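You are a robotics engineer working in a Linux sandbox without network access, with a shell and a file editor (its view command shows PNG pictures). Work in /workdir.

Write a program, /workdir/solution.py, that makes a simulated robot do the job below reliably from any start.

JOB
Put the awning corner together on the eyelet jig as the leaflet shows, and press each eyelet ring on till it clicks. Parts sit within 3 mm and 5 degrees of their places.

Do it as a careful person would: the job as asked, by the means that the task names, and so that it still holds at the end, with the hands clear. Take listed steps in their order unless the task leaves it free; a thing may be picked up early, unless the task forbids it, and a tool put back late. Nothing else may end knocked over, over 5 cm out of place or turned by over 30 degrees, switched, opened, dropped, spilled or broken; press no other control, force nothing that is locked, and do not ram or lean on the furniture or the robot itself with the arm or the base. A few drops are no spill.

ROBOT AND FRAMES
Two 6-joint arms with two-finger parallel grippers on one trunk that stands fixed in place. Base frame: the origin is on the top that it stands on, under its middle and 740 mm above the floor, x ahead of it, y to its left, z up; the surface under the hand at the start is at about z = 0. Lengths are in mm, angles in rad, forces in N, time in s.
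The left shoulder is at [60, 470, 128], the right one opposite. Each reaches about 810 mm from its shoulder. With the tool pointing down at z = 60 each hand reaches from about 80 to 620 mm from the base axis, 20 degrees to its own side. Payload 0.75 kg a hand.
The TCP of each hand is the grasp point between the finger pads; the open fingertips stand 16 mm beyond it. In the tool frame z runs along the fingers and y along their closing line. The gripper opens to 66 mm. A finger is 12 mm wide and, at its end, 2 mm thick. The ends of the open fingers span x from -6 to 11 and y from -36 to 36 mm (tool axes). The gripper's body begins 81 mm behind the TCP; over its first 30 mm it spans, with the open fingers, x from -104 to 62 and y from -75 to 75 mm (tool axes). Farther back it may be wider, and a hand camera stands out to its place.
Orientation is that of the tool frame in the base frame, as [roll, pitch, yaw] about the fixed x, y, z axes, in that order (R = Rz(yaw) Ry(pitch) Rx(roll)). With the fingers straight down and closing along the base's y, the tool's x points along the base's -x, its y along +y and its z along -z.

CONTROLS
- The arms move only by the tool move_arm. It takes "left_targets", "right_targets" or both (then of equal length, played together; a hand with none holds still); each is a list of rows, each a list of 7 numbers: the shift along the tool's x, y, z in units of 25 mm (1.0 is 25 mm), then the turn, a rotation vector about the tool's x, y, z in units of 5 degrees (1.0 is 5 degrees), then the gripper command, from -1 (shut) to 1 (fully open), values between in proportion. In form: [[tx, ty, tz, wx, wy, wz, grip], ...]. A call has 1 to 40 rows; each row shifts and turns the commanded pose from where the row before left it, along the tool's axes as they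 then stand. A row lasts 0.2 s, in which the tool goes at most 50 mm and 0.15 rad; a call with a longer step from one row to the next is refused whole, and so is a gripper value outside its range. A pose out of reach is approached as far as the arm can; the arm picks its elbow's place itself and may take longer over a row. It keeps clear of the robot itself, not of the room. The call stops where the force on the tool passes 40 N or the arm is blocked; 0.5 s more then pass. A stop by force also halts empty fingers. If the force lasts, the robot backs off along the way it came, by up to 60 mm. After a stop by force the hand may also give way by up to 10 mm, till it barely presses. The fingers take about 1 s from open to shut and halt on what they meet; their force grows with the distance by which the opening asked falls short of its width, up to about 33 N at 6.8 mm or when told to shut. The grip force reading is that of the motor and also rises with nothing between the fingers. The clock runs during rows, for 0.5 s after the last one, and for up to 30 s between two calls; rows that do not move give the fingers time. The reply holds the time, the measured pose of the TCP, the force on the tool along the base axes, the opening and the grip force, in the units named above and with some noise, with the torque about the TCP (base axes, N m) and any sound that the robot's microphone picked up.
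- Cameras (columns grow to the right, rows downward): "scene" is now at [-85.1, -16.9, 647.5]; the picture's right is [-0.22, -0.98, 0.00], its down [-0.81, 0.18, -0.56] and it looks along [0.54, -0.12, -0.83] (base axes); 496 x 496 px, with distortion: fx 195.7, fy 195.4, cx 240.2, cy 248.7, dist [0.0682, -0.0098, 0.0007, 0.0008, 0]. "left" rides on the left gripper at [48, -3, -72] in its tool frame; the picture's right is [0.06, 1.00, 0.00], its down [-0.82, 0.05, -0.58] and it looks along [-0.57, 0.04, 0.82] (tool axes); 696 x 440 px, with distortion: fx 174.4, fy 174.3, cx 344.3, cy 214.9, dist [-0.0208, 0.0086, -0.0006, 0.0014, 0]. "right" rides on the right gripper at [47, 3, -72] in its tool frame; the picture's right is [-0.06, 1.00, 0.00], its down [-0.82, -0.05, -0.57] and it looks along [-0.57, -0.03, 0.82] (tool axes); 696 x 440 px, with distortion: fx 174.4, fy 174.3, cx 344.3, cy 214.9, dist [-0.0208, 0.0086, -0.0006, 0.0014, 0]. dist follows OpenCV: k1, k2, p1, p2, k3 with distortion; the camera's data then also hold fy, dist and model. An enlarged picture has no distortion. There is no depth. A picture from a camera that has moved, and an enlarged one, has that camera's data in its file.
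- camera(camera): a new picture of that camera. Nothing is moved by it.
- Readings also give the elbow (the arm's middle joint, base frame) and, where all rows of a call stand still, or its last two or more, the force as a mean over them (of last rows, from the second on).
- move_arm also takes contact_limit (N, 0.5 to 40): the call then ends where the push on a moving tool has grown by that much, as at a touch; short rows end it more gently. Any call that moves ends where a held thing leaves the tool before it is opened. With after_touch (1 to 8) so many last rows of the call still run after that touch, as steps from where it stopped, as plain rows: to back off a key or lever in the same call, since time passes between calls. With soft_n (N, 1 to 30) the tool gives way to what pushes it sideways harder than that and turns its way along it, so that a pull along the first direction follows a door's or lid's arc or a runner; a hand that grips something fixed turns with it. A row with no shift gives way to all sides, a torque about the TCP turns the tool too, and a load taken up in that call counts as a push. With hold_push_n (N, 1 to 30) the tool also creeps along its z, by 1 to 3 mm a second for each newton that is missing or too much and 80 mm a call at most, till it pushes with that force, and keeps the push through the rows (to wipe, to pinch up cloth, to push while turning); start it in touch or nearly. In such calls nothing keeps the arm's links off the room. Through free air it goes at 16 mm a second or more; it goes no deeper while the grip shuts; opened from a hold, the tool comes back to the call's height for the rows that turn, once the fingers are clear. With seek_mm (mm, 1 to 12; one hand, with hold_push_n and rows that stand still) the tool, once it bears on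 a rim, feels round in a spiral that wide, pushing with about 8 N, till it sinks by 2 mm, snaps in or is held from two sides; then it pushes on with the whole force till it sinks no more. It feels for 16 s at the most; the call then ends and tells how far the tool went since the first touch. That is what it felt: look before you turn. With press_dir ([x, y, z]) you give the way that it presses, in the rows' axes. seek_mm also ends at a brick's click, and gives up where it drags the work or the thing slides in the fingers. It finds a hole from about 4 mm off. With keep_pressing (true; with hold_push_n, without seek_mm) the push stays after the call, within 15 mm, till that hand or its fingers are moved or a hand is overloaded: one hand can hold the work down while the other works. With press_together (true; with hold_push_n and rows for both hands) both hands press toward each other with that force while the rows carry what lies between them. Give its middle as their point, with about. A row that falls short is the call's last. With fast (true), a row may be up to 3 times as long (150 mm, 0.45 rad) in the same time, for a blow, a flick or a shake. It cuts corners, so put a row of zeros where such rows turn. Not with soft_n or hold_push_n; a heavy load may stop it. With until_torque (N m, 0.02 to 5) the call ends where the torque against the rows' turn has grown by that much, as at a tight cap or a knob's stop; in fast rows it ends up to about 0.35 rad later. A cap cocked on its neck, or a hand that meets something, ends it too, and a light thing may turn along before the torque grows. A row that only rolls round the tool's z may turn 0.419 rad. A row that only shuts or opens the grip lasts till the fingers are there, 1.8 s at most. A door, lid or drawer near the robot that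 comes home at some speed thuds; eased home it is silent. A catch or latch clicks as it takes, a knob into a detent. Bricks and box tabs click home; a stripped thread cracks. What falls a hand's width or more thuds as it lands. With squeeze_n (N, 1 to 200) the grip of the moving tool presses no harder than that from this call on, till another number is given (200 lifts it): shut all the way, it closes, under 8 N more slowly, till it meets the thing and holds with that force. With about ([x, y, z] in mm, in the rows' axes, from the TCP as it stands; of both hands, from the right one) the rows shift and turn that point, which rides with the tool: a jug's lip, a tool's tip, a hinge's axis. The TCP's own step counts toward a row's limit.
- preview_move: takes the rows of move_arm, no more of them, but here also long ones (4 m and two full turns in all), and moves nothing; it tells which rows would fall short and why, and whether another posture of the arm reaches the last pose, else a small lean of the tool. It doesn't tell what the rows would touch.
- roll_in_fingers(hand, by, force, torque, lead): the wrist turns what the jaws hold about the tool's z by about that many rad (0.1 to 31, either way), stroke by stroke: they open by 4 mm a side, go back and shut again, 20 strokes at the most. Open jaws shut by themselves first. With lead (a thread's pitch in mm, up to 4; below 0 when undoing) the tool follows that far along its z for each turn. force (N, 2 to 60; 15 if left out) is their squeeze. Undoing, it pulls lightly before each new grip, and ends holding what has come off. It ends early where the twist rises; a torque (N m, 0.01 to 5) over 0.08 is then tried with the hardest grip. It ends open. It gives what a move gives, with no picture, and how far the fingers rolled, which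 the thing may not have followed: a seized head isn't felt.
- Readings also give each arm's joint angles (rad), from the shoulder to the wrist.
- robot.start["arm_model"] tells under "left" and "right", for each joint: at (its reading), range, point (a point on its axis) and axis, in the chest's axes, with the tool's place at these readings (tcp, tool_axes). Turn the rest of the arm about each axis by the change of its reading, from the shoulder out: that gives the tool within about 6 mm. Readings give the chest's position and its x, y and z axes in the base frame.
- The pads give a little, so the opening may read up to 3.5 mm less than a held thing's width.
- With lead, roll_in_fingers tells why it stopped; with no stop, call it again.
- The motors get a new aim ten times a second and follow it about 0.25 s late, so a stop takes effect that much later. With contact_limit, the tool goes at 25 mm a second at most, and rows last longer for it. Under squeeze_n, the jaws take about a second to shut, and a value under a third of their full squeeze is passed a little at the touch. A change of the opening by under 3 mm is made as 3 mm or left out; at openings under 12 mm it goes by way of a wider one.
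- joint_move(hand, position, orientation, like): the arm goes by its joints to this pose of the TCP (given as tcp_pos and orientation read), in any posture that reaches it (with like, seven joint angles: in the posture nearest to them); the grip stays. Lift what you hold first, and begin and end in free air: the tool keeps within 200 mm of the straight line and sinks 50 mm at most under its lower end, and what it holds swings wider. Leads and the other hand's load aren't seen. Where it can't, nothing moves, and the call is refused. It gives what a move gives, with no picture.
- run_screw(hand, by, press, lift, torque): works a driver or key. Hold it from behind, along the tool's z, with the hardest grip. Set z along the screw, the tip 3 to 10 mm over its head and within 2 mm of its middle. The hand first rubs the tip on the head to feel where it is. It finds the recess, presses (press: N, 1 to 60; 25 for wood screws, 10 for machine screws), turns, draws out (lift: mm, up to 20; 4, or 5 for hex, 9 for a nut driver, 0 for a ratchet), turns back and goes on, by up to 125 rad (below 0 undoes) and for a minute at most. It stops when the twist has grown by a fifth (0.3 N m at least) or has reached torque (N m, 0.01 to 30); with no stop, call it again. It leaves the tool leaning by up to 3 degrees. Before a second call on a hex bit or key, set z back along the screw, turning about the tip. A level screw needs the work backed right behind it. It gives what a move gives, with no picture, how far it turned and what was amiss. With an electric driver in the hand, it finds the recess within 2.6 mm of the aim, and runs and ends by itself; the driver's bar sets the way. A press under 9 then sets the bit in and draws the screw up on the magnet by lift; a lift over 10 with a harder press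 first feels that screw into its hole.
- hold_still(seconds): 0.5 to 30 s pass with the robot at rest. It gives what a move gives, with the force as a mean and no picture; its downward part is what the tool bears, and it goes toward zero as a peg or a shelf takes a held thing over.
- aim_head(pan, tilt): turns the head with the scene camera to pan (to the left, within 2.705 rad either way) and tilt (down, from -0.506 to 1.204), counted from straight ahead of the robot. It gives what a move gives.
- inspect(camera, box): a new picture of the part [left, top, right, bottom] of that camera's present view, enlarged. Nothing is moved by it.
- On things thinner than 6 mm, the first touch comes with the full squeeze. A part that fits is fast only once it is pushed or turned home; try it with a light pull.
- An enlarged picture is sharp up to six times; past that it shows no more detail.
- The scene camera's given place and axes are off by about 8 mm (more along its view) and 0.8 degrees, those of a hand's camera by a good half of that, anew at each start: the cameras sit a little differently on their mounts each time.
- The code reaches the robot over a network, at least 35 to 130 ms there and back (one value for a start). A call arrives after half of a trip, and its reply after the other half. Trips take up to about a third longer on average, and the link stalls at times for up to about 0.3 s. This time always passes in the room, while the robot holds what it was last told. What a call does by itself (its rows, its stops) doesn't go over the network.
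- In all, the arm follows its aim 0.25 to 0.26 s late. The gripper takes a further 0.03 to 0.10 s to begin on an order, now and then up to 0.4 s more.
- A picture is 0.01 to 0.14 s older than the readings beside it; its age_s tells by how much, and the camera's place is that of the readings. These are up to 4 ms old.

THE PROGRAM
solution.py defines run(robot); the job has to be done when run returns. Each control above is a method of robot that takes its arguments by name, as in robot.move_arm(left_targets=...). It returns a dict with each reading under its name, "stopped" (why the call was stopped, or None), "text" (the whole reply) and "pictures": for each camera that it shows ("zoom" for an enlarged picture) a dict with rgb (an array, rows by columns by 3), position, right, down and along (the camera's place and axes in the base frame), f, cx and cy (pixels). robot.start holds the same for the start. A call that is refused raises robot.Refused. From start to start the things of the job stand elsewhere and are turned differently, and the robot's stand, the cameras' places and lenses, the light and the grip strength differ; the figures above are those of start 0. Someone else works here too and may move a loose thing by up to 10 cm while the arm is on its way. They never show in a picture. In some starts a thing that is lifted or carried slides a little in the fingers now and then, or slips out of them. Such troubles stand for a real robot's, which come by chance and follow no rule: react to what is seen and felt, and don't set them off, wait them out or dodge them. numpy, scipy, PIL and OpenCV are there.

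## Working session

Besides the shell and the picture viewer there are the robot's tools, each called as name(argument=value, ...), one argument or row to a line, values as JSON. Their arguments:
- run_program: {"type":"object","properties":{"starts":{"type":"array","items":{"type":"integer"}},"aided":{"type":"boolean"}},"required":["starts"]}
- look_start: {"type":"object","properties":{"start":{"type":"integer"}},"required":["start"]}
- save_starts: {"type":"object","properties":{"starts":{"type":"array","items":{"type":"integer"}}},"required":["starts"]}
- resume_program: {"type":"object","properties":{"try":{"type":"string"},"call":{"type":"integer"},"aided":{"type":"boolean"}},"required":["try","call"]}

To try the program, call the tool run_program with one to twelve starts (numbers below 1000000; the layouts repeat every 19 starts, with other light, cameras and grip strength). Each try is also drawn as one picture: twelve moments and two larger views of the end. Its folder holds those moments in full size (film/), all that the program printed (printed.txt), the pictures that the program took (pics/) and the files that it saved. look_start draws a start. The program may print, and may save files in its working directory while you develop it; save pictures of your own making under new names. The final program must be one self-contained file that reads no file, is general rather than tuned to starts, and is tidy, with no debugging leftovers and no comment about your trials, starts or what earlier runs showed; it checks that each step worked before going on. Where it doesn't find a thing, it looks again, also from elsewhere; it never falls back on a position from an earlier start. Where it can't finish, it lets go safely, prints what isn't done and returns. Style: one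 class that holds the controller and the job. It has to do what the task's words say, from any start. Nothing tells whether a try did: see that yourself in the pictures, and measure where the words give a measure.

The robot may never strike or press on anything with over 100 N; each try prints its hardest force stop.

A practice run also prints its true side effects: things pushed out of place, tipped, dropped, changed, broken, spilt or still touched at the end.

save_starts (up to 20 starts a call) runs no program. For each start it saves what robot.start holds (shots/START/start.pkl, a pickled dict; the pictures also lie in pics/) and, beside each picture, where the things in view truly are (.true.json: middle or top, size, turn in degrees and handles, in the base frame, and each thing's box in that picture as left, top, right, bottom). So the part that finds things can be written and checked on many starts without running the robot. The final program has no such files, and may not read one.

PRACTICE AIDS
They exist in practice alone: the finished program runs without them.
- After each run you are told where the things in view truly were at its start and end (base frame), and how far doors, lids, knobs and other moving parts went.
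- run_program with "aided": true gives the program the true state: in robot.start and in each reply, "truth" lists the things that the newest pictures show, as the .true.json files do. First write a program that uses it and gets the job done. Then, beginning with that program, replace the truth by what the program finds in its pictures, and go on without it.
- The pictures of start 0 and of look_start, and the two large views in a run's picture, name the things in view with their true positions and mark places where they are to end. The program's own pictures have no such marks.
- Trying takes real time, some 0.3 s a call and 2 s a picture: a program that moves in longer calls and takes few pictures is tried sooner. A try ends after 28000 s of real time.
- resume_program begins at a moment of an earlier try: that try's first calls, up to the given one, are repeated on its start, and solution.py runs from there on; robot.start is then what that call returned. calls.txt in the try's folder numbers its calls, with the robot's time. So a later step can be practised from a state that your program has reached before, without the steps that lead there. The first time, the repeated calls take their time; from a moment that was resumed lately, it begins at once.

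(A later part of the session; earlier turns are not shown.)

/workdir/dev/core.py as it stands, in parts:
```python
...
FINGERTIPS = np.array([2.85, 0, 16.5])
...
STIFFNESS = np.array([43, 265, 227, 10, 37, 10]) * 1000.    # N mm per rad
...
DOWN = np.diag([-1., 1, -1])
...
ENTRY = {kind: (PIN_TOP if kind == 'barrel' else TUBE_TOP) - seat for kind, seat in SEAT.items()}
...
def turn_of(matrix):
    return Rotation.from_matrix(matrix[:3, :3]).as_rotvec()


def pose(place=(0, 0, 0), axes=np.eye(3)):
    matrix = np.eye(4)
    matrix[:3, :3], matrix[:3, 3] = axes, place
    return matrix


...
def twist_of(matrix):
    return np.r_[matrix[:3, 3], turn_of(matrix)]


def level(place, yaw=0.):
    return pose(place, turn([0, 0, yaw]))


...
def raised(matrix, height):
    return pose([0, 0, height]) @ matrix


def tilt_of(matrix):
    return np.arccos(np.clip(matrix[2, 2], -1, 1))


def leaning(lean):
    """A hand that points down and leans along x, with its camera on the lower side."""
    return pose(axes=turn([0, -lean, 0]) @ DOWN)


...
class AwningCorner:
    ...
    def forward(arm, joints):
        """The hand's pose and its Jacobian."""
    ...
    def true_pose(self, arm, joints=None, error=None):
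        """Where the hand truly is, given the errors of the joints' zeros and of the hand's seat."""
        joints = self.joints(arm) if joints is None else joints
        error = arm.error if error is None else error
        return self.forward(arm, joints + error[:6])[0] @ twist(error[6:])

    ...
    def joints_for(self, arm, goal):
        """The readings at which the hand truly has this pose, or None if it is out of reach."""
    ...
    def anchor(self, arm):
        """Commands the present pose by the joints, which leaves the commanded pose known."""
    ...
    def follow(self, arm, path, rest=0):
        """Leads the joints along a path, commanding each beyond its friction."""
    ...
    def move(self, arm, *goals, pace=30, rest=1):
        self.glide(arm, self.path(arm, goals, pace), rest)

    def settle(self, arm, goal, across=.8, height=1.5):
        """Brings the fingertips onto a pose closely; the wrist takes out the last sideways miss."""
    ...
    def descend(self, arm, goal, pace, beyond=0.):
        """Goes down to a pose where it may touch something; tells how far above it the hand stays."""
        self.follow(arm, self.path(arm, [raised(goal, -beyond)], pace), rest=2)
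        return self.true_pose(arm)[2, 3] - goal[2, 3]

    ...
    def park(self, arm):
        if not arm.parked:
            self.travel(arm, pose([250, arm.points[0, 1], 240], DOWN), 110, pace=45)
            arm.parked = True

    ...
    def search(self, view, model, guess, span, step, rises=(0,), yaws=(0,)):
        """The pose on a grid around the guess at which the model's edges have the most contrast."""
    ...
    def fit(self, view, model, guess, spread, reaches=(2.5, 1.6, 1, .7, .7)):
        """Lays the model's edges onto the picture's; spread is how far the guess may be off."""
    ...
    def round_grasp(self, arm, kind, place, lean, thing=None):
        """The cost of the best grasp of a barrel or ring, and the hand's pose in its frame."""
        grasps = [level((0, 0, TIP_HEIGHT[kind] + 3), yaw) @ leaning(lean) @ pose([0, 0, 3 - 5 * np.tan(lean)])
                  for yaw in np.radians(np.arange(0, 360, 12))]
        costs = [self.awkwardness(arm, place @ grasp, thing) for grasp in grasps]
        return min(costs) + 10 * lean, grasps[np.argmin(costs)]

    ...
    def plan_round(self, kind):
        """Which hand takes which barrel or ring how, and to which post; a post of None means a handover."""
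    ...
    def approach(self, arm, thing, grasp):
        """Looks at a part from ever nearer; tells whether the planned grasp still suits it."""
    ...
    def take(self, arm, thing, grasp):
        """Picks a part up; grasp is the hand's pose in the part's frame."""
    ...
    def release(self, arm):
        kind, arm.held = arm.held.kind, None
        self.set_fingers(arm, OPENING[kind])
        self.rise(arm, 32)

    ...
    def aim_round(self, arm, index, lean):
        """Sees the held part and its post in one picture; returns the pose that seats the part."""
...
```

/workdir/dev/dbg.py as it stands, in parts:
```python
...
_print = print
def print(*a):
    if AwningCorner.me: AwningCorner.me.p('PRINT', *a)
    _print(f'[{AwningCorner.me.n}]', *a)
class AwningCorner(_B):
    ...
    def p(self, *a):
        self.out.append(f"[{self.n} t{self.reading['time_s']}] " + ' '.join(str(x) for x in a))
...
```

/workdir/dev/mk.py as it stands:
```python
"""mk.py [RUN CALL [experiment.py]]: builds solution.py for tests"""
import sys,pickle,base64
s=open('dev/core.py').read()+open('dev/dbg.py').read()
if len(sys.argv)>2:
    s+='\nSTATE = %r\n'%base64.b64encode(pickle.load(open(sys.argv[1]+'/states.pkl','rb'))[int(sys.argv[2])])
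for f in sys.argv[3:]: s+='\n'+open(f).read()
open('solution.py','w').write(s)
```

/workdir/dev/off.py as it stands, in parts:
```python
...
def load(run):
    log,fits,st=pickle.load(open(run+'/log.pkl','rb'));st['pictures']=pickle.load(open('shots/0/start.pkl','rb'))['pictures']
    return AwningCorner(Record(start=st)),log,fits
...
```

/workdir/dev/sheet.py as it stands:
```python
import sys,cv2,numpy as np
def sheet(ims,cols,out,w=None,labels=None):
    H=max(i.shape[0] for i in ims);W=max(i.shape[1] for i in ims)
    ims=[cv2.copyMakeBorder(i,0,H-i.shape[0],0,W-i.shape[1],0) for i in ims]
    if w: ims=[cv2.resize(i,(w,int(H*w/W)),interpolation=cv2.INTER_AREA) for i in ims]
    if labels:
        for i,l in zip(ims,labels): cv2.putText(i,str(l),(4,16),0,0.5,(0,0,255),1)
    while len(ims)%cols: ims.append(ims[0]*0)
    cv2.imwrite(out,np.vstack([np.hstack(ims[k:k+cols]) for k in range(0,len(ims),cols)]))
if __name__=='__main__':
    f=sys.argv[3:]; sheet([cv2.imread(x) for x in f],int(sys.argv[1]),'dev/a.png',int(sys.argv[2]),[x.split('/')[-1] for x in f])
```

```bash
cd /workdir; awk -F'[][ ]' '$2>=150 && $2<=200' runs/017_start44/trace.txt | cut -c1-330; python3 - <<'EOF'
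import pickle
log,fits,st=pickle.load(open('runs/017_start44/log.pkl','rb'))
for n,c,k,r,cmd in log[160:166]:
    print(n,c,r.get('right_joint angles'),cmd[1].round(2),r.get('right_tcp_pos'))
print(st['arm_model']['right']['range'])
EOF
```

```text
[151 t221.3]   settle 3 from [-0.93  1.44  1.97] to [ 0.05 -0.24 -0.23] [-0.21 -0.05 -0.06] bias [-1. -2. -1.  1.  4.  1.]
[152 t223.4] LOWER ring short 1.29 side [-0.15  1.  ] right at [215.39 -48.38  40.74] tilt [-0.59  0.07] F [0.5, 0.2, 8.2] gap 42.8 24.0
[153 t225.0]      press right at [215.31 -48.65  40.43] tilt [-0.51  0.17] F [0.2, 0.4, 16.1] gap 42.8 24.1
[154 t226.5]    TEXT move_arm ['heard: snap'] send
[154 t226.5]      press right at [215.25 -48.31  39.22] tilt [-0.37  0.24] F [0.3, 2.4, 18.8] gap 42.8 24.2
[155 t228.1]      press right at [215.26 -48.45  38.16] tilt [-0.13  0.06] F [0.9, 4.1, 20.8] gap 42.8 23.9
[156 t229.6]      press right at [215.3  -48.45  38.47] tilt [-0.01  0.03] F [0.9, 1.2, -1.9] gap 42.8 23.5
[160 t233.0]  fit40 sight_part:ring share 0.46 n 46 at [214.57 -48.16  41.41] tilt [6.02 2.98] yaw 36.02 d [-1.49  0.    3.22]
[160 t233.0] CHECKPOINT 160
[160 t233.0] APPROACH ring right [ 200.47 -397.11    0.  ] yaw 156 lean [-9.  4.] posture [  0.33   2.39 201.98] crowd 0.0
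[162 t238.4]  fit41 sight_part:ring share 1.00 n 100 at [ 200.05 -389.11   -0.17] tilt [-0.22 -0.25] yaw -0.0 d [-0.42  8.   -0.17]
[164 t239.9]  fit42 sight_part:ring share 0.96 n 96 at [ 199.8  -389.74    0.25] tilt [-0.13 -0.39] yaw -0.0 d [-0.25 -0.63  0.42]
[165 t240.8]    TEXT move_arm ["right hand out of reach, approached as far as the arm can: row 1 (row 1: the arm would meet the robot's body; short by 5.0 mm and 0.017 rad)"] send
[165 t240.8] PRINT Setback: the right arm was stopped.
[170 t248.1] SURVEY [216.02 -47.81] [470, -324, 122] [('ring', [420.0, -173.0, 0.0]), ('ring', [200.0, -399.0, 0.0])]
[170 t248.1] CHECKPOINT 170
[170 t248.1] APPROACH ring right [ 200.47 -399.12    0.  ] yaw 156 lean [-9.  4.] posture [  0.32   2.4  201.41] crowd 0.0
[172 t254.2]  fit43 sight_part:ring share 1.00 n 100 at [ 200.11 -389.19    0.11] tilt [-0.35 -0.31] yaw -0.0 d [-0.37  9.93  0.11]
[173 t255.5]    TEXT move_arm ["right hand out of reach, approached as far as the arm can: row 2 (row 2: the arm would meet the robot's body; short by 14.0 mm and 0.0 rad)"] send
[173 t255.5] PRINT Setback: the right arm was stopped.
[178 t262.7] SURVEY [216.02 -47.81] [470, -324, 122] [('ring', [420.0, -173.0, 0.0]), ('ring', [200.0, -399.0, 0.0])]
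[178 t262.7] CHECKPOINT 178
[178 t262.7] APPROACH ring right [ 200.47 -399.12    0.  ] yaw 156 lean [-9.  4.] posture [  0.32   2.4  201.41] crowd 0.0
[180 t268.8]  fit44 sight_part:ring share 1.00 n 100 at [ 199.8  -389.24   -0.28] tilt [-0.31 -0.36] yaw -0.0 d [-0.68  9.88 -0.28]
[181 t269.9]    TEXT move_arm ["right hand out of reach, approached as far as the arm can: row 2 (row 2: the arm would meet the robot's body; short by 8.0 mm and 0.0 rad)"] send
[181 t269.9] PRINT Setback: the right arm was stopped.
[186 t277.2] SURVEY [216.02 -47.81] [470, -324, 122] [('ring', [420.0, -173.0, 0.0]), ('ring', [200.0, -399.0, 0.0])]
[186 t277.2] CHECKPOINT 186
[186 t277.2] APPROACH ring right [ 200.47 -399.12    0.  ] yaw 156 lean [-9.  4.] posture [  0.32   2.4  201.41] crowd 0.0
[188 t283.3]  fit45 sight_part:ring share 0.99 n 99 at [ 200.04 -389.15    0.07] tilt [-0.37 -0.33] yaw -0.0 d [-0.43  9.97  0.07]
[189 t284.4]    TEXT move_arm ["right hand out of reach, approached as far as the arm can: row 2 (row 2: the arm would meet the robot's body; short by 10.0 mm and 0.0 rad)"] send
[189 t284.4] PRINT Setback: the right arm was stopped.
[194 t291.7] SURVEY [216.02 -47.81] [470, -324, 122] [('ring', [420.0, -173.0, 0.0]), ('ring', [200.0, -399.0, 0.0])]
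[194 t291.7] CHECKPOINT 194
[194 t291.7] APPROACH ring right [ 200.47 -399.12    0.  ] yaw 156 lean [-9.  4.] posture [  0.32   2.4  201.41] crowd 0.0
[196 t297.7]  fit46 sight_part:ring share 1.00 n 100 at [ 199.91 -389.21   -0.23] tilt [-0.24 -0.37] yaw -0.0 d [-0.56  9.91 -0.23]
[198 t299.2]  fit47 sight_part:ring share 0.91 n 91 at [ 199.9  -389.6     0.35] tilt [-0.12 -0.45] yaw -0.0 d [-0.02 -0.39  0.58]
[199 t300.1]    TEXT move_arm ["right hand out of reach, approached as far as the arm can: row 1 (row 1: the arm would meet the robot's body; short by 5.0 mm and 0.0 rad)"] send
[199 t300.1] PRINT Setback: the right arm was stopped.
161 move_arm [0.349, -0.489, 0.0, 2.52, 0.15, 1.223, -2.487] [ 0.34 -0.48  2.52  0.15  1.22 -2.49] [199.5, -389.2, 90.9]
162 inspect None [ 0.34 -0.48  2.52  0.15  1.22 -2.49] None
163 move_arm [0.379, -0.386, 0.0, 2.597, 0.166, 1.042, -2.484] [ 0.39 -0.37  2.61  0.17  1.02 -2.47] [200.2, -383.6, 52.5]
164 inspect None [ 0.39 -0.37  2.61  0.17  1.02 -2.47] None
165 move_arm [0.379, -0.386, 0.0, 2.597, 0.166, 1.042, -2.482] [ 0.38 -0.33  2.63  0.18  0.96 -2.49] [200.0, -383.6, 52.4]
166 move_arm [0.382, -0.447, 0.0, 2.539, 0.162, 1.169, -2.454] [ 0.38 -0.46  2.52  0.16  1.18 -2.45] [198.5, -381.7, 78.5]
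[[-3.05433, 3.05433], [-1.81514, 1.22173], [0.0, 0.0], [0.03491, 3.10669], [-3.05433, 3.05433], [-1.8326, 2.19911], [-3.05433, 3.05433]]
```

```bash
cd /workdir; cat > dev/x2.py <<'EOF'
def experiment(j):
    for arm in j.arms: j.anchor(arm)
    for arm in j.arms: j.park(arm)
    arm=j.arms[1]
    res=[];first=0
    for az in (0.5,):
      for z in (2,45):
        for lean in (0,10,20,-10,-20):
          for roll in (0,45,90,120,150):
            tool=j.forward(arm,arm.command)[0]@pose(-FINGERTIPS)
            rows=[];rs=list(range(240,70,-10))
            for r in rs:
                P=level([*(arm.points[0,:2]+r*np.array([np.cos(az),np.sin(az)])),z],az+np.radians(roll))@leaning(np.radians(lean))@pose(-FINGERTIPS)
                s=twist_of(inv(tool)@P);tool=P
                rows.append([*(s[:3]/25),*(s[3:]/np.radians(5)),0.8])
            r=j.robot.preview_move(right_targets=np.array(rows).tolist())
            if first<3: _print(r['text']); first+=1
            res.append((az,z,lean,roll,rs,r['text']))
    pickle.dump(res,open('prev.pkl','wb'))
    _print(list(r.keys()))
EOF
cat dev/core.py dev/dbg.py dev/x2.py > solution.py
```

```text
(no output)
```

run_program(
  starts=[44],
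)

```text
start 44: the program ran to its end; ended at 9 s after 54 calls; force stops 0; side effects: none; picture: runs/018_start44/film.png
truly, at the start (base frame, mm): canvas corner patch middle [364.0, 257.0, 16.0], turned -75.0 degrees; leather wear strip middle [421.0, -434.0, 16.0], turned -107.0 degrees; eyelet barrel middle [404.0, 12.0, 9.0], turned -20.0 degrees; eyelet barrel middle [314.0, 46.0, 9.0], turned 85.0 degrees; eyelet barrel middle [80.0, 188.0, 9.0], turned 3.0 degrees; eyelet ring middle [201.0, -386.0, 4.0], turned 21.0 degrees; eyelet ring middle [415.0, -169.0, 4.0], turned 162.0 degrees; eyelet ring middle [303.0, -264.0, 4.0], turned 151.0 degrees; leaflet middle [561.0, -100.0, 133.0], turned -90.0 degrees; batten rest middle [366.0, 256.0, 7.0], turned -75.0 degrees; batten rest middle [422.0, -436.0, 7.0], turned -107.0 degrees
truly, at the end (base frame, mm): canvas corner patch middle [364.0, 257.0, 16.0], turned -75.0 degrees; leather wear strip middle [421.0, -434.0, 16.0], turned -107.0 degrees; eyelet barrel middle [404.0, 12.0, 9.0], turned -20.0 degrees; eyelet barrel middle [314.0, 46.0, 9.0], turned 85.0 degrees; eyelet barrel middle [80.0, 188.0, 9.0], turned 3.0 degrees; eyelet ring middle [201.0, -386.0, 4.0], turned 21.0 degrees; eyelet ring middle [415.0, -169.0, 4.0], turned 162.0 degrees; eyelet ring middle [303.0, -264.0, 4.0], turned 151.0 degrees; batten rest middle [422.0, -436.0, 7.0], turned -107.0 degrees; batten rest middle [366.0, 256.0, 7.0], turned -75.0 degrees
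right hand would fall short: row 13, 14, 15, 16, 17 (row 13: the arm would meet the robot's body; short by 13.0 mm and 0.0 rad; no clear posture reaches the last pose from here)
right hand would fall short: row 8, 9, 10, 11, 12, 13, 14, 15, 16, 17 (row 8: the arm would meet the robot's body; short by 4.0 mm and 0.0 rad; no clear posture reaches the last pose from here)
right hand would fall short: row 8, 9, 10, 11, 12, 13, 14, 15, 16, 17 (row 8: the arm would meet the robot's body; short by 7.0 mm and 0.0 rad; no clear posture reaches the last pose from here)
['stopped', 'text', 'right hand would fall short', 'pictures']
[4] cpu 0
```

```bash
cd /workdir; python3 - <<'EOF'
import pickle,re
res=pickle.load(open('runs/018_start44/prev.pkl','rb'))
T={}
for az,z,lean,roll,rs,t in res:
    m=re.search(r'short: row ([\d, ]+)',t)
    bad=[int(x) for x in m.group(1).split(',')] if m else []
    why=re.search(r'row \d+: ([^;]*)',t)
    T.setdefault((z,lean),[]).append(f"{rs[bad[0]-1] if bad else 0:4d}{'' if not why or 'body' in why.group(1) else '*'}")
    if why and 'body' not in why.group(1): print(z,lean,roll,t)
for k,v in T.items(): print(k,*v)
EOF
```

```text
(2, 0)  120  170  170  180  150
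(2, 10)  180  180  170  170  140
(2, 20)  200  190  170  160  120
(2, -10)  110  160  170  180  170
(2, -20)  100  140  170  200  230
(45, 0)  110  150  160  160  140
(45, 10)  120  160  160  150  130
(45, 20)  130  170  160  150  120
(45, -10)  110  140  160  170  150
(45, -20)  110  140  160  180  160
```

```bash
cd /workdir; cat > dev/st.py <<'EOF'
import sys,re,glob,collections,numpy as np
runs=[r for a in sys.argv[1:] for r in sorted(glob.glob(f'runs/{a}_*'))]
S=collections.defaultdict(list)
for r in runs:
    try: L=open(r+'/trace.txt').read().split('\n')
    except: continue
    out=[];nm=r[5:]
    for l in L:
        m=re.search(r'fit(\d+) (\S+) share (\S+) n (\d+)',l)
        if m: S[m.group(2)].append((float(m.group(3)),int(m.group(4)),nm,m.group(1)))
        m=re.search(r'APPROACH (\w)\w+ (\w).*lean \[(.*?)\]',l)
        if m: out.append(' '+m.group(1).upper()+m.group(2)+str(int(round(np.hypot(*map(float,m.group(3).split()))/10))))
        m=re.search(r'LOWER \w+ short (\S+)',l)
        if m: out.append('(%.0f)'%float(m.group(1)))
        if 'heard' in l: out.append('!' if 'snap' in l else '['+re.search("heard: ([^']*)",l).group(1)+']')
        elif 'TEXT' in l: out.append('[T]')
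        if 'from above' in l: out.append('ABOVE')
        if 'Setback' in l: out.append('[SB%s]'%l[1:].split()[0])
        if 'hunt' in l: out.append('HUNT')
        if 'set down' in l: out.append('SET')
        if 'REJECTED' in l: out.append('REJ')
        m=re.search(r'held \[.*change \[(.*?)\] \[(.*?)\]',l)
        if m:
            a=np.array(m.group(1).split(),float);b=np.array(m.group(2).split(),float)
            if np.abs(a).max()>2.5 or np.abs(b).max()>4: out.append('{%s %.0fmm %.0fd}'%(l[1:].split()[0],np.linalg.norm(a),np.linalg.norm(b)))
    print(nm,''.join(out)[:400])
for k,v in sorted(S.items()):
    v.sort();print(k,len(v),'median',v[len(v)//2][0],'min n',min(x[1] for x in v),'low',[(a,b,c,d) for a,b,c,d in v[:3]])
EOF
python3 dev/st.py 016 017
```

```text
016_start1  Bl0{38 4mm 3d}(4) Bl2(0) Br2(-2) Cl0(-1) Lr0(2) Rr0(1)! Rr1(4)ABOVE! Rl0(7)(0)!
016_start3  Bl0[SB30] Br0(2) Bl0(1) Bl0(1) Cl0{106 5mm 4d}(2)(-1){115 6mm 3d} Lr1(1) Rr0(1)! Rr0(1)! Rr1{197 6mm 1d}(2)!
016_start5  Br0(1) Br0(1) Br2(-1) Cl0(-2){96 3mm 2d} Lr0{115 4mm 3d}(0) Rr0(1)! Rr0(5)! Rr0(1)!
017_start38  Br0{37 1mm 5d}(1) Bl0(-1) Br0(1) Cl0(-5) Lr0(0) Rr0(2)! Rr0(5){170 1mm 9d}(5){174 1mm 11d}(6){179 1mm 7d}(9)(5)ABOVE! Rl2(1)!
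017_start40  Bl0(0) Bl0(2) Bl0{73 3mm 0d}(-3) Cl0(-0) Lr0(-0) Rr0(0)! Rr1(1)! Rr2(1)!
017_start42  Bl0(2) Bl0(1) Bl0(2) Cl0(0) Lr1{118 3mm 3d}(-1) Rr0(1)! Rl0(1)! Rr2(1)ABOVE!
017_start44  Bl0(0) Br1(0) Bl2(-1) Cl0(-1) Lr2(2) Rr0(1)! Rr1[T][SB165] Rr1[T][SB173] Rr1[T][SB181] Rr1[T][SB189] Rr1[T][SB199] Rr1[T][SB207] Rr1[T][SB215] Rr1[T][SB223] Rr1[T][SB231] Rr1[T][SB239] Rr1[T][SB247] Rr1[T][SB255] Rr1[T][SB263] Rr1[T][SB271] Rr1[T][SB279] Rr1[T][SB289] Rr1[T][SB297]
017_start45  Bl0(1) Br2(-1) Br0(2) Cl0(-2) Lr0(1) Rr0(1)! Rr0(1)! Rr2(2)!
017_start46  Bl0(2) Br0(0) Bl2(-2) Cl0(5)(-1) Lr0(0) Rr0(1)! Rr0{172 3mm 0d}(1)! Rr2(6)(1)!
017_start47  Bl0(1) Bl2(-1) Br0(1) Cl0(-2) Lr0(2) Rr0(1)! Rr2(1)! Rr2(1)!
017_start48  Br0(0) Bl0(0) Bl2(0) Cl0(0) Lr0(2) Rr0(1)! Rr0(1)! Rr2(1)!
calibrate_camera 22 median 0.99 min n 62 low [(0.89, 62, '017_start38', '5'), (0.93, 66, '017_start45', '1'), (0.94, 66, '017_start48', '1')]
sight_held:barrel 33 median 0.87 min n 35 low [(0.7, 39, '017_start40', '21'), (0.72, 43, '016_start1', '11'), (0.74, 35, '017_start44', '16')]
sight_held:canvas 26 median 0.72 min n 73 low [(0.6, 78, '017_start47', '28'), (0.64, 94, '017_start44', '28'), (0.65, 75, '017_start46', '29')]
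sight_held:leather 22 median 0.84 min n 58 low [(0.74, 112, '016_start5', '33'), (0.75, 102, '016_start1', '33'), (0.76, 58, '017_start42', '34')]
sight_held:ring 37 median 0.92 min n 59 low [(0.72, 62, '017_start38', '49'), (0.77, 59, '017_start46', '52'), (0.78, 59, '017_start46', '50')]
sight_jig 88 median 0.96 min n 165 low [(0.72, 168, '017_start38', '30'), (0.74, 186, '017_start46', '32'), (0.75, 190, '017_start45', '30')]
sight_part:barrel 101 median 1.0 min n 0 low [(0.0, 0, '016_start3', '10'), (0.72, 62, '016_start1', '18'), (0.76, 75, '017_start40', '23')]
sight_part:canvas 33 median 0.79 min n 94 low [(0.63, 94, '017_start46', '31'), (0.64, 104, '016_start3', '33'), (0.67, 102, '016_start5', '29')]
sight_part:leather 33 median 0.83 min n 73 low [(0.72, 115, '016_start5', '35'), (0.78, 73, '017_start42', '35'), (0.79, 117, '016_start3', '36')]
sight_part:ring 113 median 0.98 min n 35 low [(0.35, 35, '017_start46', '47'), (0.39, 39, '017_start45', '45'), (0.41, 41, '017_start47', '40')]
sight_post 70 median 0.95 min n 26 low [(0.6, 30, '017_start48', '22'), (0.64, 41, '017_start45', '12'), (0.67, 34, '016_start5', '22')]
```

```bash
cd /workdir; awk -F'[][ ]' '$2>=152 && $2<=208' runs/017_start38/trace.txt | cut -c1-200; python3 dev/sheet.py 3 600 runs/017_start38/fit0{43,44,45,47,49,51}.jpg
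```

```text
[154 t246.8]  fit40 sight_part:ring share 0.58 n 58 at [ 269.97 -150.16   38.05] tilt [-0.08  5.37] yaw 24.34 d [ 0.73 -0.51 -0.4 ]
[154 t246.8] CHECKPOINT 154
[154 t246.8] APPROACH ring right [ 160.02 -292.34    0.  ] yaw 60 lean [0. 0.] posture [  1.06  -0.01 225.65] crowd 0.0
[156 t249.8]  fit41 sight_part:ring share 1.00 n 100 at [ 163.54 -292.85   -2.25] tilt [0.62 0.16] yaw -0.0 d [ 3.52 -0.52 -2.25]
[158 t251.4]  fit42 sight_part:ring share 0.99 n 99 at [ 163.53 -293.     -1.22] tilt [-0.1  -0.06] yaw -0.0 d [-0.   -0.15  1.03]
[159 t252.9]   settle 0 from [ 0.48  0.09 -0.35] to [ 0.48  0.09 -0.35] [-0.06  0.1  -0.23] bias [-2.  1.  1.  2. -3. -0.]
[163 t259.0]   took right at [ 163.79 -292.09   20.4 ] tilt [-0.23 -0.21] F [0.6, 0.2, -2.6] gap 42.9 26.5 tips in part [0.63 1.08 2.36]
[165 t263.1]  fit43 sight_held:ring share 0.97 n 83 at [283.93 -13.47  66.1 ] tilt [-0.39 -0.38] yaw 0.64 d [-0.05 -0.43  0.34]
[165 t263.1]   held [0.7  1.53 2.  ] change [-0.05 -0.43  0.34] [ 0.57 -0.35  0.  ]
[165 t263.1]  fit44 sight_post share 1.00 n 53 at [268.82 -39.37  41.21] tilt [ 0. -0.] yaw 0.46 d [0.14 0.14 0.01]
[167 t266.6]   settle 1 from [-0.05 -1.46  0.82] to [-0.04 -0.5   1.47] [0.18 0.04 0.02] bias [-2. -2.  1.  2. -1. -1.]
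[168 t268.7] LOWER ring short 5.47 side [1.16 1.39] right at [270.65 -36.45  45.97] tilt [ 0.24 -0.31] F [-0.5, -1.5, 9.7] gap 42.9 25.7
[170 t270.3]  fit45 sight_held:ring share 0.95 n 82 at [283.78 -13.09  67.51] tilt [3.91 8.07] yaw 0.59 d [-0.46 -0.91  0.54]
[170 t270.3]   held [1.06 2.21 1.86] change [-0.47 -0.91  0.54] [-7.84  3.93 -0.  ]
[170 t270.3]  fit46 sight_post share 1.00 n 59 at [268.44 -39.77  41.12] tilt [ 0. -0.] yaw 0.46 d [-0.24 -0.26 -0.08]
[171 t272.6]   settle 0 from [-0.31 -0.12  1.5 ] to [-0.31 -0.12  1.5 ] [ 0.04 -0.02  0.24] bias [-1. -4.  2.  2. -2. -1.]
[172 t274.7] LOWER ring short 5.22 side [1.99 1.72] right at [271.47 -35.86  45.5 ] tilt [3.85 7.74] F [0.6, -1.4, 9.4] gap 42.9 26.2
[174 t276.3]  fit47 sight_held:ring share 0.80 n 68 at [281.87 -11.92  67.76] tilt [4.81 9.83] yaw 0.27 d [-0.55 -1.07  0.77]
[174 t276.3]   held [1.49 3.02 1.78] change [-0.56 -1.06  0.77] [-10.05   5.04   0.  ]
[174 t276.3]  fit48 sight_post share 0.95 n 61 at [268.05 -39.82  41.26] tilt [0.01 0.  ] yaw 0.46 d [ 0.17 -0.3   0.06]
[176 t279.9]   settle 1 from [-1.63 -0.36 -0.26] to [-0.06  0.23  0.56] [ 0.05 -0.35  0.18] bias [-1. -4.  1.  1.  1. -2.]
[177 t282.0] LOWER ring short 6.42 side [1.05 2.01] right at [271.82 -34.83  46.76] tilt [ 8.82 17.47] F [0.8, -2.3, 8.5] gap 42.9 26.0
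[179 t283.6]  fit49 sight_held:ring share 0.72 n 62 at [281.49 -14.27  69.23] tilt [3.39 6.35] yaw -0.62 d [-0.36 -0.63  0.37]
[179 t283.6]   held [1.74 3.46 1.93] change [-0.35 -0.63  0.37] [-6.63  3.42 -0.  ]
[179 t283.6]  fit50 sight_post share 1.00 n 57 at [268.35 -40.15  41.46] tilt [-0.   -0.01] yaw 0.46 d [-0.34  0.17  0.26]
[182 t288.4]   settle 2 from [-2.38  0.39 -2.01] to [ 0.15 -0.08 -0.23] [-0.2  -0.27  0.13] bias [-1. -1.  1.  3. -1. -3.]
[183 t290.7] LOWER ring short 8.58 side [2.18 4.71] right at [271.17 -32.08  49.26] tilt [12.65 24.08] F [-1.0, -2.4, 9.7] gap 42.9 26.0
[185 t292.4]  fit51 sight_held:ring share 0.83 n 62 at [281.31 -13.61  67.81] tilt [1.28 1.57] yaw -1.51 d [-0.04 -0.03 -0.66]
[185 t292.4]   held [1.72 3.41 2.72] change [-0.03 -0.03 -0.66] [-1.74  1.17  0.  ]
[185 t292.4]  fit52 sight_post share 0.98 n 54 at [268.72 -39.61  41.49] tilt [-0.01 -0.03] yaw 0.46 d [ 0.03 -0.09  0.29]
[187 t295.6]   settle 1 from [-1.7   0.58  0.42] to [-0.45  0.36  0.92] [ 0.06 -0.27  0.38] bias [-1. -2.  2.  5. -1. -6.]
[188 t297.7] LOWER ring short 4.97 side [2.37 0.63] right at [272.95 -34.46  46.49] tilt [13.84 24.41] F [-0.5, -4.4, 10.2] gap 42.9 26.1
[189 t299.4]      press right at [271.72 -38.78  41.41] tilt [13.18 23.49] F [3.1, 5.4, 11.5] gap 42.9 26.0
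[190 t301.0]      press right at [271.88 -39.3   41.46] tilt [13.14 23.34] F [5.9, 10.2, 15.1] gap 42.9 25.7
[191 t302.7]      press right at [272.1  -39.29  41.47] tilt [13.01 23.31] F [8.0, 13.2, 18.3] gap 42.9 25.5
[192 t304.3]      press right at [272.11 -39.51  41.5 ] tilt [12.77 23.05] F [8.4, 16.1, 18.0] gap 42.9 25.7
[193 t305.9]      press right at [272.18 -39.61  41.56] tilt [12.56 22.89] F [9.2, 16.8, 20.3] gap 42.9 25.9
[194 t307.6]      press right at [271.99 -38.84  41.29] tilt [12.62 22.73] F [-0.6, -1.0, -1.1] gap 42.9 26.3
[198 t311.5]  fit53 sight_part:ring share 0.70 n 70 at [269.48 -40.2   39.36] tilt [-1.02 -1.72] yaw -2.3 d [ 0.76 -1.8   0.56]
[198 t311.5] PRINT press from above
[201 t315.6]   settle 0 from [ 0.18 -0.53  0.26] to [ 0.18 -0.53  0.26] [-0.1   0.16  0.26] bias [-2. -1.  3.  7. -1. -7.]
[203 t318.9]    TEXT move_arm ['heard: snap'] send
[203 t318.9]      press right at [271.53 -37.42  49.47] tilt [12.14 22.87] F [2.6, 5.4, 15.9] gap 31.7 0.2
[204 t320.6]      press right at [271.22 -37.83  49.44] tilt [11.89 22.74] F [3.7, 7.7, 22.0] gap 31.7 0.1
[205 t322.2]      press right at [270.07 -37.    49.85] tilt [11.72 22.78] F [-0.9, -0.9, 2.1] gap 31.9 0.1
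[206 t323.9] CHECKPOINT 206
[206 t323.9] APPROACH ring left [438.22 106.83   0.  ] yaw -48 lean [ 13. -15.] posture [ -0.75  -0.08 461.14] crowd 0.0
```

View /workdir/dev/a.png

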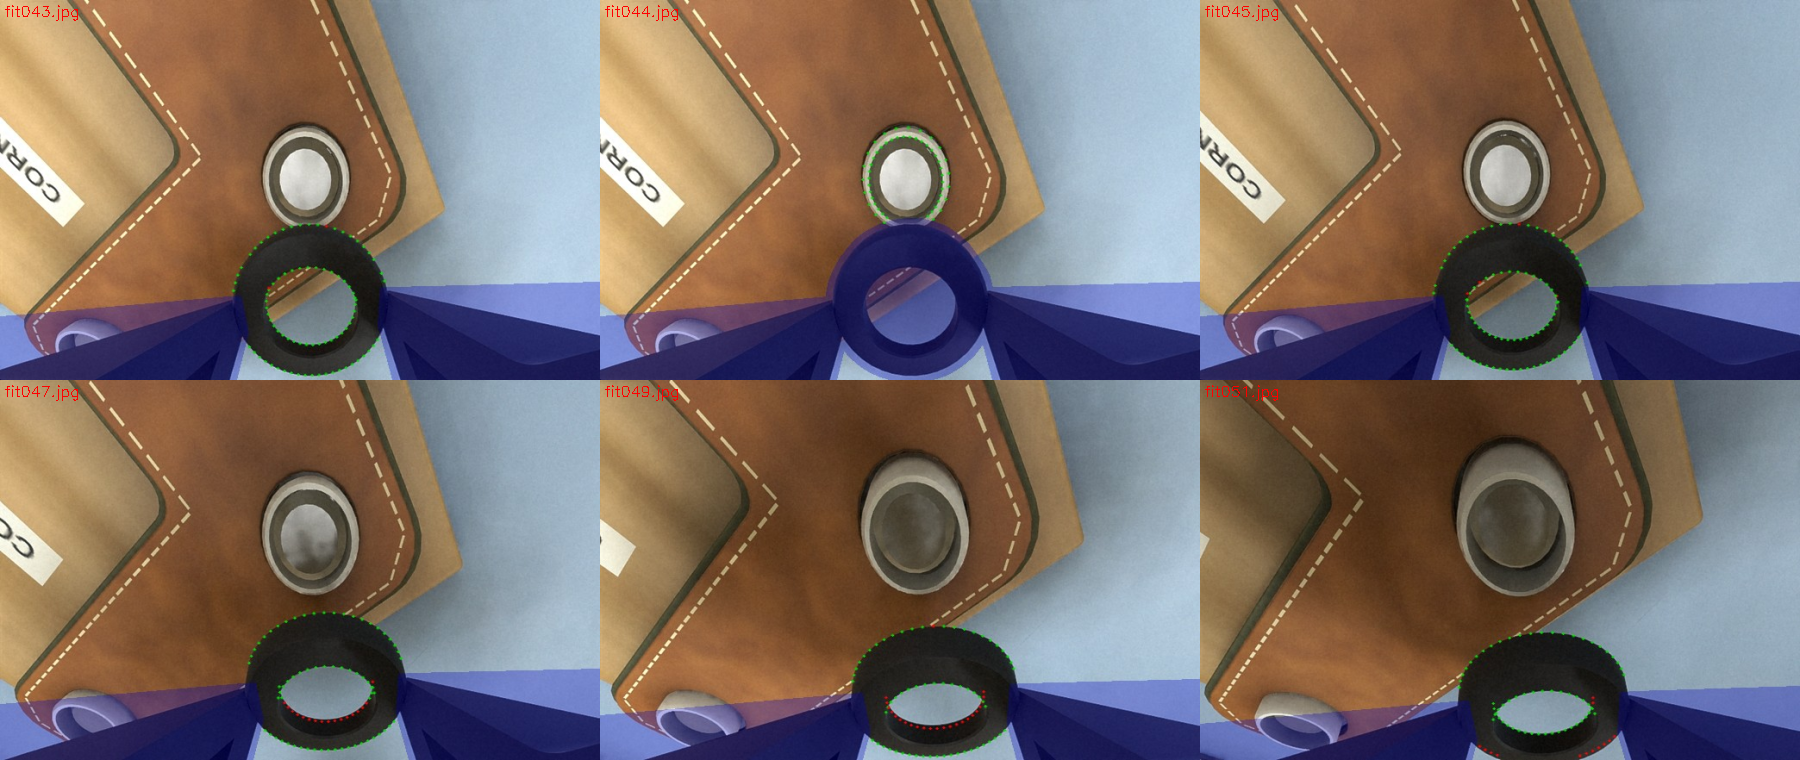

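```bash
cd /workdir; cat > dev/an10.py <<'EOF'
import sys,re,glob,numpy as np
np.set_printoptions(precision=1,suppress=True,linewidth=200)
runs=[r for a in sys.argv[1:] for r in sorted(glob.glob(f'runs/{a}_*'))]
R={}
def vec(s): return np.array(s.split(),float)
for r in runs:
    L=open(r+'/trace.txt').read().split('\n')
    for i,l in enumerate(L):
        m=re.search(r'LOWER (\w+) short (\S+) side \[(.*?)\] (\w+) at \[(.*?)\] tilt \[(.*?)\] F \[(.*?)\]',l)
        if not m: continue
        st=re.search(r'settle (\d).*? to \[(.*?)\]',L[i-1])
        at=vec(m.group(5));out=at[:2]-[60,470 if m.group(4)=='left' else -470];d=np.linalg.norm(out);out/=d;M=np.array([out,[-out[1],out[0]]])
        R.setdefault(m.group(1),[]).append(np.r_[float(m.group(2)),M@-vec(st.group(2))[:2],M@vec(m.group(3)),np.hypot(*vec(m.group(6))),d,float(m.group(7).split(',')[2])])
for k,v in R.items():
    v=np.array(v);print(k,'short, start(rad,tan), end(rad,tan), lean, dist, Fz')
    if k=='ring': print(v[np.argsort(v[:,0])])
    ok=v[:,0]<3.5
    print(' mean',v[ok].mean(0),'sd',v[ok].std(0),len(v),ok.sum())
EOF
python3 dev/an10.py 016 017
```

```text
barrel short, start(rad,tan), end(rad,tan), lean, dist, Fz
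 mean [  0.4  -0.1  -0.1  -0.1  -0.1   6.3 481.1   6.9] sd [ 1.2  0.5  0.4  0.6  0.5  7.4 72.   2.3] 33 32
canvas short, start(rad,tan), end(rad,tan), lean, dist, Fz
 mean [ -1.1   0.2   0.1  -0.5  -0.    1.4 524.8   0.8] sd [ 1.5  0.3  0.3  0.9  0.4  1.2 35.5  0.8] 13 12
leather short, start(rad,tan), end(rad,tan), lean, dist, Fz
 mean [  0.8   0.   -0.    0.1  -0.2   3.9 514.3   3.9] sd [ 0.9  0.4  0.4  0.5  0.4  5.1 34.1  3.1] 11 11
ring short, start(rad,tan), end(rad,tan), lean, dist, Fz
[[  0.3   0.4  -0.2   1.6  -0.1   0.6 427.1   8.2]
 [  0.3  -0.3  -1.1   1.3  -0.2   3.  510.    6.4]
 [  0.5  -0.1   0.3   0.8  -0.1   1.  351.2   6. ]
 [  0.5  -0.2  -0.6  -0.2  -0.8   1.2 413.7   5.6]
 [  0.7  -0.4  -0.1   1.   -0.2   1.1 503.    7.2]
 [  0.8   0.7   0.3   2.1  -0.3   0.5 393.4   5.3]
 [  0.8  -0.4  -0.6   0.5  -1.2  22.3 503.5   9.2]
 [  0.9  -0.1  -0.3   0.4  -0.5   0.5 453.8  10.1]
 [  0.9  -0.9  -0.4  -0.8  -0.4  19.3 605.9   2.9]
 [  0.9   0.2  -0.6   0.9  -0.6   9.6 563.2   4.9]
 [  0.9  -0.5  -1.6   1.4  -0.6  19.9 572.6   4.4]
 [  0.9   0.2  -0.3   0.3   0.    0.7 450.7   8.1]
 [  1.   -0.2  -0.7   0.5  -0.5   0.3 419.9   4.2]
 [  1.    0.1   0.5   0.5   0.1   0.6 480.7   8.9]
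 [  1.1  -0.5  -0.1  -0.1  -0.3   0.7 348.8  11.2]
 [  1.1  -0.6   0.5   0.8  -0.3  19.1 497.3   8.4]
 [  1.1   0.1  -0.2   1.5   0.    0.8 417.3   9.8]
 [  1.2   0.5   0.6   1.3   0.2   0.5 522.8   9.6]
 [  1.2  -0.8   0.    0.7  -0.7   0.7 515.2   6.4]
 [  1.2  -0.6  -0.2   1.2   0.3   0.9 424.1  10.5]
 [  1.3   0.2   0.1   0.9   0.5   0.6 449.3   8.2]
 [  1.3  -0.6  -0.1   1.2   0.3  19.2 542.2   9.7]
 [  1.4  -0.5  -0.2   0.2  -0.7  20.3 533.3   3. ]
 [  1.5  -0.3   0.2   0.4   0.1  19.3 602.5   7.1]
 [  1.5   0.1  -0.3   1.4   0.1   0.3 517.6   6.8]
 [  1.5   0.1  -0.4   1.2  -0.8   0.7 384.6   7.7]
 [  1.6   0.   -0.6   0.9   0.4   8.5 575.7  10.3]
 [  1.8  -0.5  -0.5   1.3  -0.4  19.8 572.1   7.5]
 [  4.1   0.6  -0.3   1.4   0.    9.4 569.5  12.2]
 [  4.8   0.7  -0.3   1.7  -0.4   0.6 498.8   9. ]
 [  5.   -0.1  -0.6   1.6  -1.9  28.1 484.8  10.2]
 [  5.2   0.2  -0.2   2.4  -1.    8.6 482.9   9.4]
 [  5.5   0.5   0.2   1.8  -0.4   0.4 482.    9.7]
 [  6.1   0.    0.1   1.6  -0.2  21.1 503.9  10.2]
 [  6.4  -0.2  -0.2   2.3  -0.1  19.6 484.    8.5]
 [  6.6   0.   -0.7   1.2  -1.4   1.3 509.3  10.7]
 [  8.6   0.    0.2   5.2   0.1  27.2 486.2   9.7]]
 mean [  1.   -0.2  -0.2   0.8  -0.2   6.9 484.    7.4] sd [ 0.4  0.4  0.5  0.6  0.4  8.5 72.6  2.2] 37 28
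```

```bash
cd /workdir; cat > dev/x3.py <<'EOF'
def variant(j, arm, seat, how):
    hand, entry = seat @ inv(arm.held.pose), ENTRY[arm.held.kind]
    j.move(arm, raised(hand, entry + 14), raised(hand, entry + 4.5), pace=10, rest=2)
    j.settle(arm, raised(hand, entry + 4.5), height=2)
    here = j.true_pose(arm); start = here[:2,3]-hand[:2,3]
    goal = raised(here, hand[2,3]-here[2,3])
    if how == 'A':
        j.descend(arm, goal, 3, 2)
    else:
        path = j.path(arm, [raised(goal, entry)], 3)
        J = j.forward(arm, path[-1] + arm.error[:6])[1]
        down = J[2] / STIFFNESS; down = -down / (J[2] @ down)
        if how == 'B':
            path += [path[-1] + down * d for d in (2.5, 5, 7.5, 10)]
        else:
            n = 18; straight = j.joints_for(arm, raised(goal, entry-1)) - path[-1]; base = path[-1]
            for i in range(1, n + 1):
                depth = 7 * i / n; a = i * 2 * np.pi / 6; r = .45 * depth
                q = base + (straight + down) / 2 * depth
                q[3:] += np.linalg.solve(J[[0,1,5],3:], [r*np.cos(a), r*np.sin(a), 0])
                path.append(q)
            path.append(base + (straight + down) / 2 * 10)
        j.follow(arm, path, rest=2)
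    H = j.true_pose(arm)
    return H[2,3] - goal[2,3], start, H[:2,3]-hand[:2,3]

def experiment(j):
    step = j.plan_round('ring'); arm = step.arm
    j.approach(arm, step.thing, step.grasp); j.take(arm, step.thing, step.grasp)
    res = []
    out = j.seat('ring', step.index)[:2,3] - arm.points[0,:2]; out /= norm(out); M = np.array([out, [-out[1], out[0]]])
    rng = np.random.default_rng(0)
    todo = [(how, off) for off in [(0,0),(1,0),(-1,0),(2,0),(-2,0),(0,1.5),(0,-1.5),(3,0),(-3,0),(0,2.5),(0,-2.5)] for how in 'ABD']
    for how, off in todo:
        seat = j.aim_round(arm, step.index, 0)
        short, start, end = variant(j, arm, pose([*(np.array(off) @ M), 0]) @ seat, how)
        F = j.reading[arm.name+'_contact_force'][2]
        before = arm.held.pose
        seat = j.aim_round(arm, step.index, 0)
        t = np.degrees(norm(turn_of(inv(before) @ arm.held.pose)))
        j.p('RES', how, off, 'short', round(short,1), 'start', (M@start+off).round(1), 'end', (M@end+off).round(1), 'F', F, 'pivot', round(t,1))
        if tilt_of(inv(arm.held.pose) @ pose(axes=DOWN)) > .07:
            for k in range(4):
                if variant(j, arm, seat, 'D')[0] < 3: break
                seat = j.aim_round(arm, step.index, 0)
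            j.release(arm)
            th = Record(kind='ring', pose=raised(seat, 1))
            j.take(arm, th, j.round_grasp(arm, 'ring', th.pose, 0)[1])
        if j.clicks > 1: break
EOF
python3 dev/mk.py runs/017_start38 154 dev/x3.py; sed -n 150,158p runs/017_start38/calls.txt | cut -c1-150
```

```text
150 242.9 s move_arm
151 244.2 s move_arm
152 245.2 s move_arm
153 246.8 s move_arm
154 247.0 s inspect
155 249.8 s move_arm
156 249.9 s inspect
157 251.4 s move_arm
158 251.6 s inspect
```

resume_program(
  try="017_start38",
  call=154,
)

```text
start 38: the program ran to its end; ended at 722 s after 324 calls; force stops 0; side effects: cp ring2 is still touched; picture: runs/019_start38/film.png
truly, at the start (base frame, mm): canvas corner patch middle [412.0, 246.0, 16.0], turned -100.0 degrees; leather wear strip middle [358.0, -451.0, 16.0], turned -113.0 degrees; eyelet barrel middle [187.0, 42.0, 9.0], turned -84.0 degrees; eyelet barrel middle [442.0, -221.0, 9.0], turned -40.0 degrees; eyelet barrel middle [150.0, 110.0, 9.0], turned 86.0 degrees; eyelet ring middle [315.0, -279.0, 4.0], turned 66.0 degrees; eyelet ring middle [434.0, 103.0, 4.0], turned -65.0 degrees; eyelet ring middle [155.0, -297.0, 4.0], turned 30.0 degrees; batten rest middle [413.0, 244.0, 7.0], turned -100.0 degrees; leaflet middle [611.0, -100.0, 133.0], turned -90.0 degrees
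truly, at the end (base frame, mm): canvas corner patch middle [316.0, -101.0, 34.0], turned -90.0 degrees; leather wear strip middle [316.0, -101.0, 37.0], turned -90.0 degrees; eyelet barrel middle [372.0, -45.0, 39.0], turned -106.0 degrees; eyelet barrel middle [262.0, -155.0, 39.0], turned -149.0 degrees; eyelet barrel middle [262.0, -45.0, 39.0], turned 77.0 degrees; eyelet ring middle [262.0, -155.0, 43.0], turned 90.0 degrees; eyelet ring middle [434.0, 103.0, 4.0], turned -65.0 degrees; eyelet ring middle [275.0, -18.0, 71.0], turned 15.0 degrees; batten rest middle [413.0, 245.0, 7.0], turned -100.0 degrees; leaflet middle [611.0, -100.0, 133.0], turned -90.0 degrees; batten rest middle [358.0, -453.0, 7.0], turned -113.0 degrees
[478] cpu 9
```

```bash
cd /workdir; grep -E "RES|TEXT|Trace|Error" runs/019_start38/trace.txt | cut -c1-200
```

```text
[169 t269.1] RES A (0, 0) short 2.2 start [ 0.6 -0.1] end [ 0.9 -1. ] F 6.3 pivot 4.2
[175 t276.7] RES B (0, 0) short 1.7 start [ 0.5 -0.6] end [-1.4 -1.5] F 1.7 pivot 0.4
[182 t288.6] RES D (0, 0) short 1.3 start [-0.1 -0.7] end [-1.4 -1.2] F 6.9 pivot 0.5
[189 t297.5] RES A (1, 0) short 6.8 start [1.5 0.1] end [ 3.4 -0.1] F 12.5 pivot 6.5
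[205 t323.7] RES B (1, 0) short 1.1 start [ 1.2 -0.7] end [-0.3 -0.9] F 8.4 pivot 0.5
[214 t337.9] RES D (1, 0) short 1.2 start [0.2 0.1] end [-0.6 -0.9] F 5.4 pivot 0.1
[222 t347.9] RES A (-1, 0) short 1.4 start [-1.5  0.1] end [-0.  -0.3] F 6.8 pivot 0.1
[230 t357.9] RES B (-1, 0) short 5.5 start [-1.8 -0. ] end [-1.7 -0.8] F 5.5 pivot 2.5
[238 t371.0] RES D (-1, 0) short 1.2 start [-1.1 -0.2] end [-1.  -0.7] F 5.7 pivot 0.1
[245 t379.6] RES A (2, 0) short 5.5 start [ 1.9 -0.5] end [ 3.7 -1. ] F 8.9 pivot 12.5
[266 t412.1] RES B (2, 0) short 1.4 start [0.7 0.2] end [-0.8 -1. ] F 6.6 pivot 0.7
[274 t425.2] RES D (2, 0) short 1.4 start [ 1.8 -0.7] end [ 0.8 -2.2] F 4.4 pivot 0.5
[281 t434.1] RES A (-2, 0) short 1.2 start [-1.4 -0.4] end [ 0.6 -0.3] F 9.7 pivot 0.2
[291 t446.5] RES B (-2, 0) short 2.5 start [-3.2  0.5] end [-1.4 -1.6] F 2.4 pivot 2.5
[298 t458.6] RES D (-2, 0) short 1.1 start [-2.1 -0.1] end [-1.1 -1.7] F 7.8 pivot 1.5
[318 t489.9] RES A (0, 1.5) short 8.0 start [-0.4  1.6] end [2.2 1.4] F 13.8 pivot 0.7
[326 t500.0] RES B (0, 1.5) short 8.4 start [0.1 1.3] end [-0.1  1.2] F 11.8 pivot 0.2
[332 t510.6] RES D (0, 1.5) short 0.9 start [-0.3  1.1] end [-0.7 -1.2] F 6.8 pivot 0.4
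[340 t520.7] RES A (0, -1.5) short 4.1 start [-0.1 -1.6] end [ 2.1 -1.6] F 8.0 pivot 11.5
[362 t554.5] RES B (0, -1.5) short 1.4 start [-0.1 -0.7] end [-1.  -1.6] F 4.2 pivot 0.3
[369 t566.4] RES D (0, -1.5) short 1.2 start [-0.2 -1.3] end [-0.8 -1.4] F 5.1 pivot 0.4
[376 t575.1] RES A (3, 0) short 6.6 start [ 2.5 -0.6] end [ 5.7 -1.2] F 11.2 pivot 8.6
[395 t605.0] RES B (3, 0) short 8.4 start [ 2.7 -0.6] end [2.8 0.4] F 12.3 pivot 0.3
[403 t618.2] RES D (3, 0) short 7.8 start [2.7 0. ] end [3.7 0.1] F 12.5 pivot 1.6
[412 t629.5] RES A (-3, 0) short 1.5 start [-3.5 -0.1] end [-0.4 -0.8] F 6.3 pivot 0.1
[418 t637.1] RES B (-3, 0) short 8.5 start [-3.3 -0.4] end [-3.1 -0.1] F 9.7 pivot 0.3
[427 t651.5] RES D (-3, 0) short 1.4 start [-3.1 -0.1] end [-1.2 -1.4] F 4.6 pivot 0.1
[437 t663.9] RES A (0, 2.5) short 8.1 start [0.1 2.8] end [2.9 2.5] F 15.7 pivot 0.2
[443 t671.5] RES B (0, 2.5) short 8.2 start [0.3 1.9] end [1.1 1.8] F 10.2 pivot 0.0
[453 t687.1] RES D (0, 2.5) short 8.6 start [-0.9  2.8] end [0.7 2.6] F 13.9 pivot 0.0
[463 t699.5] RES A (0, -2.5) short 1.4 start [-1.2 -2.1] end [ 0.8 -2. ] F 8.1 pivot 0.0
[471 t709.6] RES B (0, -2.5) short 1.4 start [ 0.1 -2.5] end [-0.6 -1.7] F 3.1 pivot 0.1
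[478 t721.5] RES D (0, -2.5) short 1.2 start [ 0.2 -3.2] end [ 0.2 -2. ] F 7.2 pivot 0.2
```

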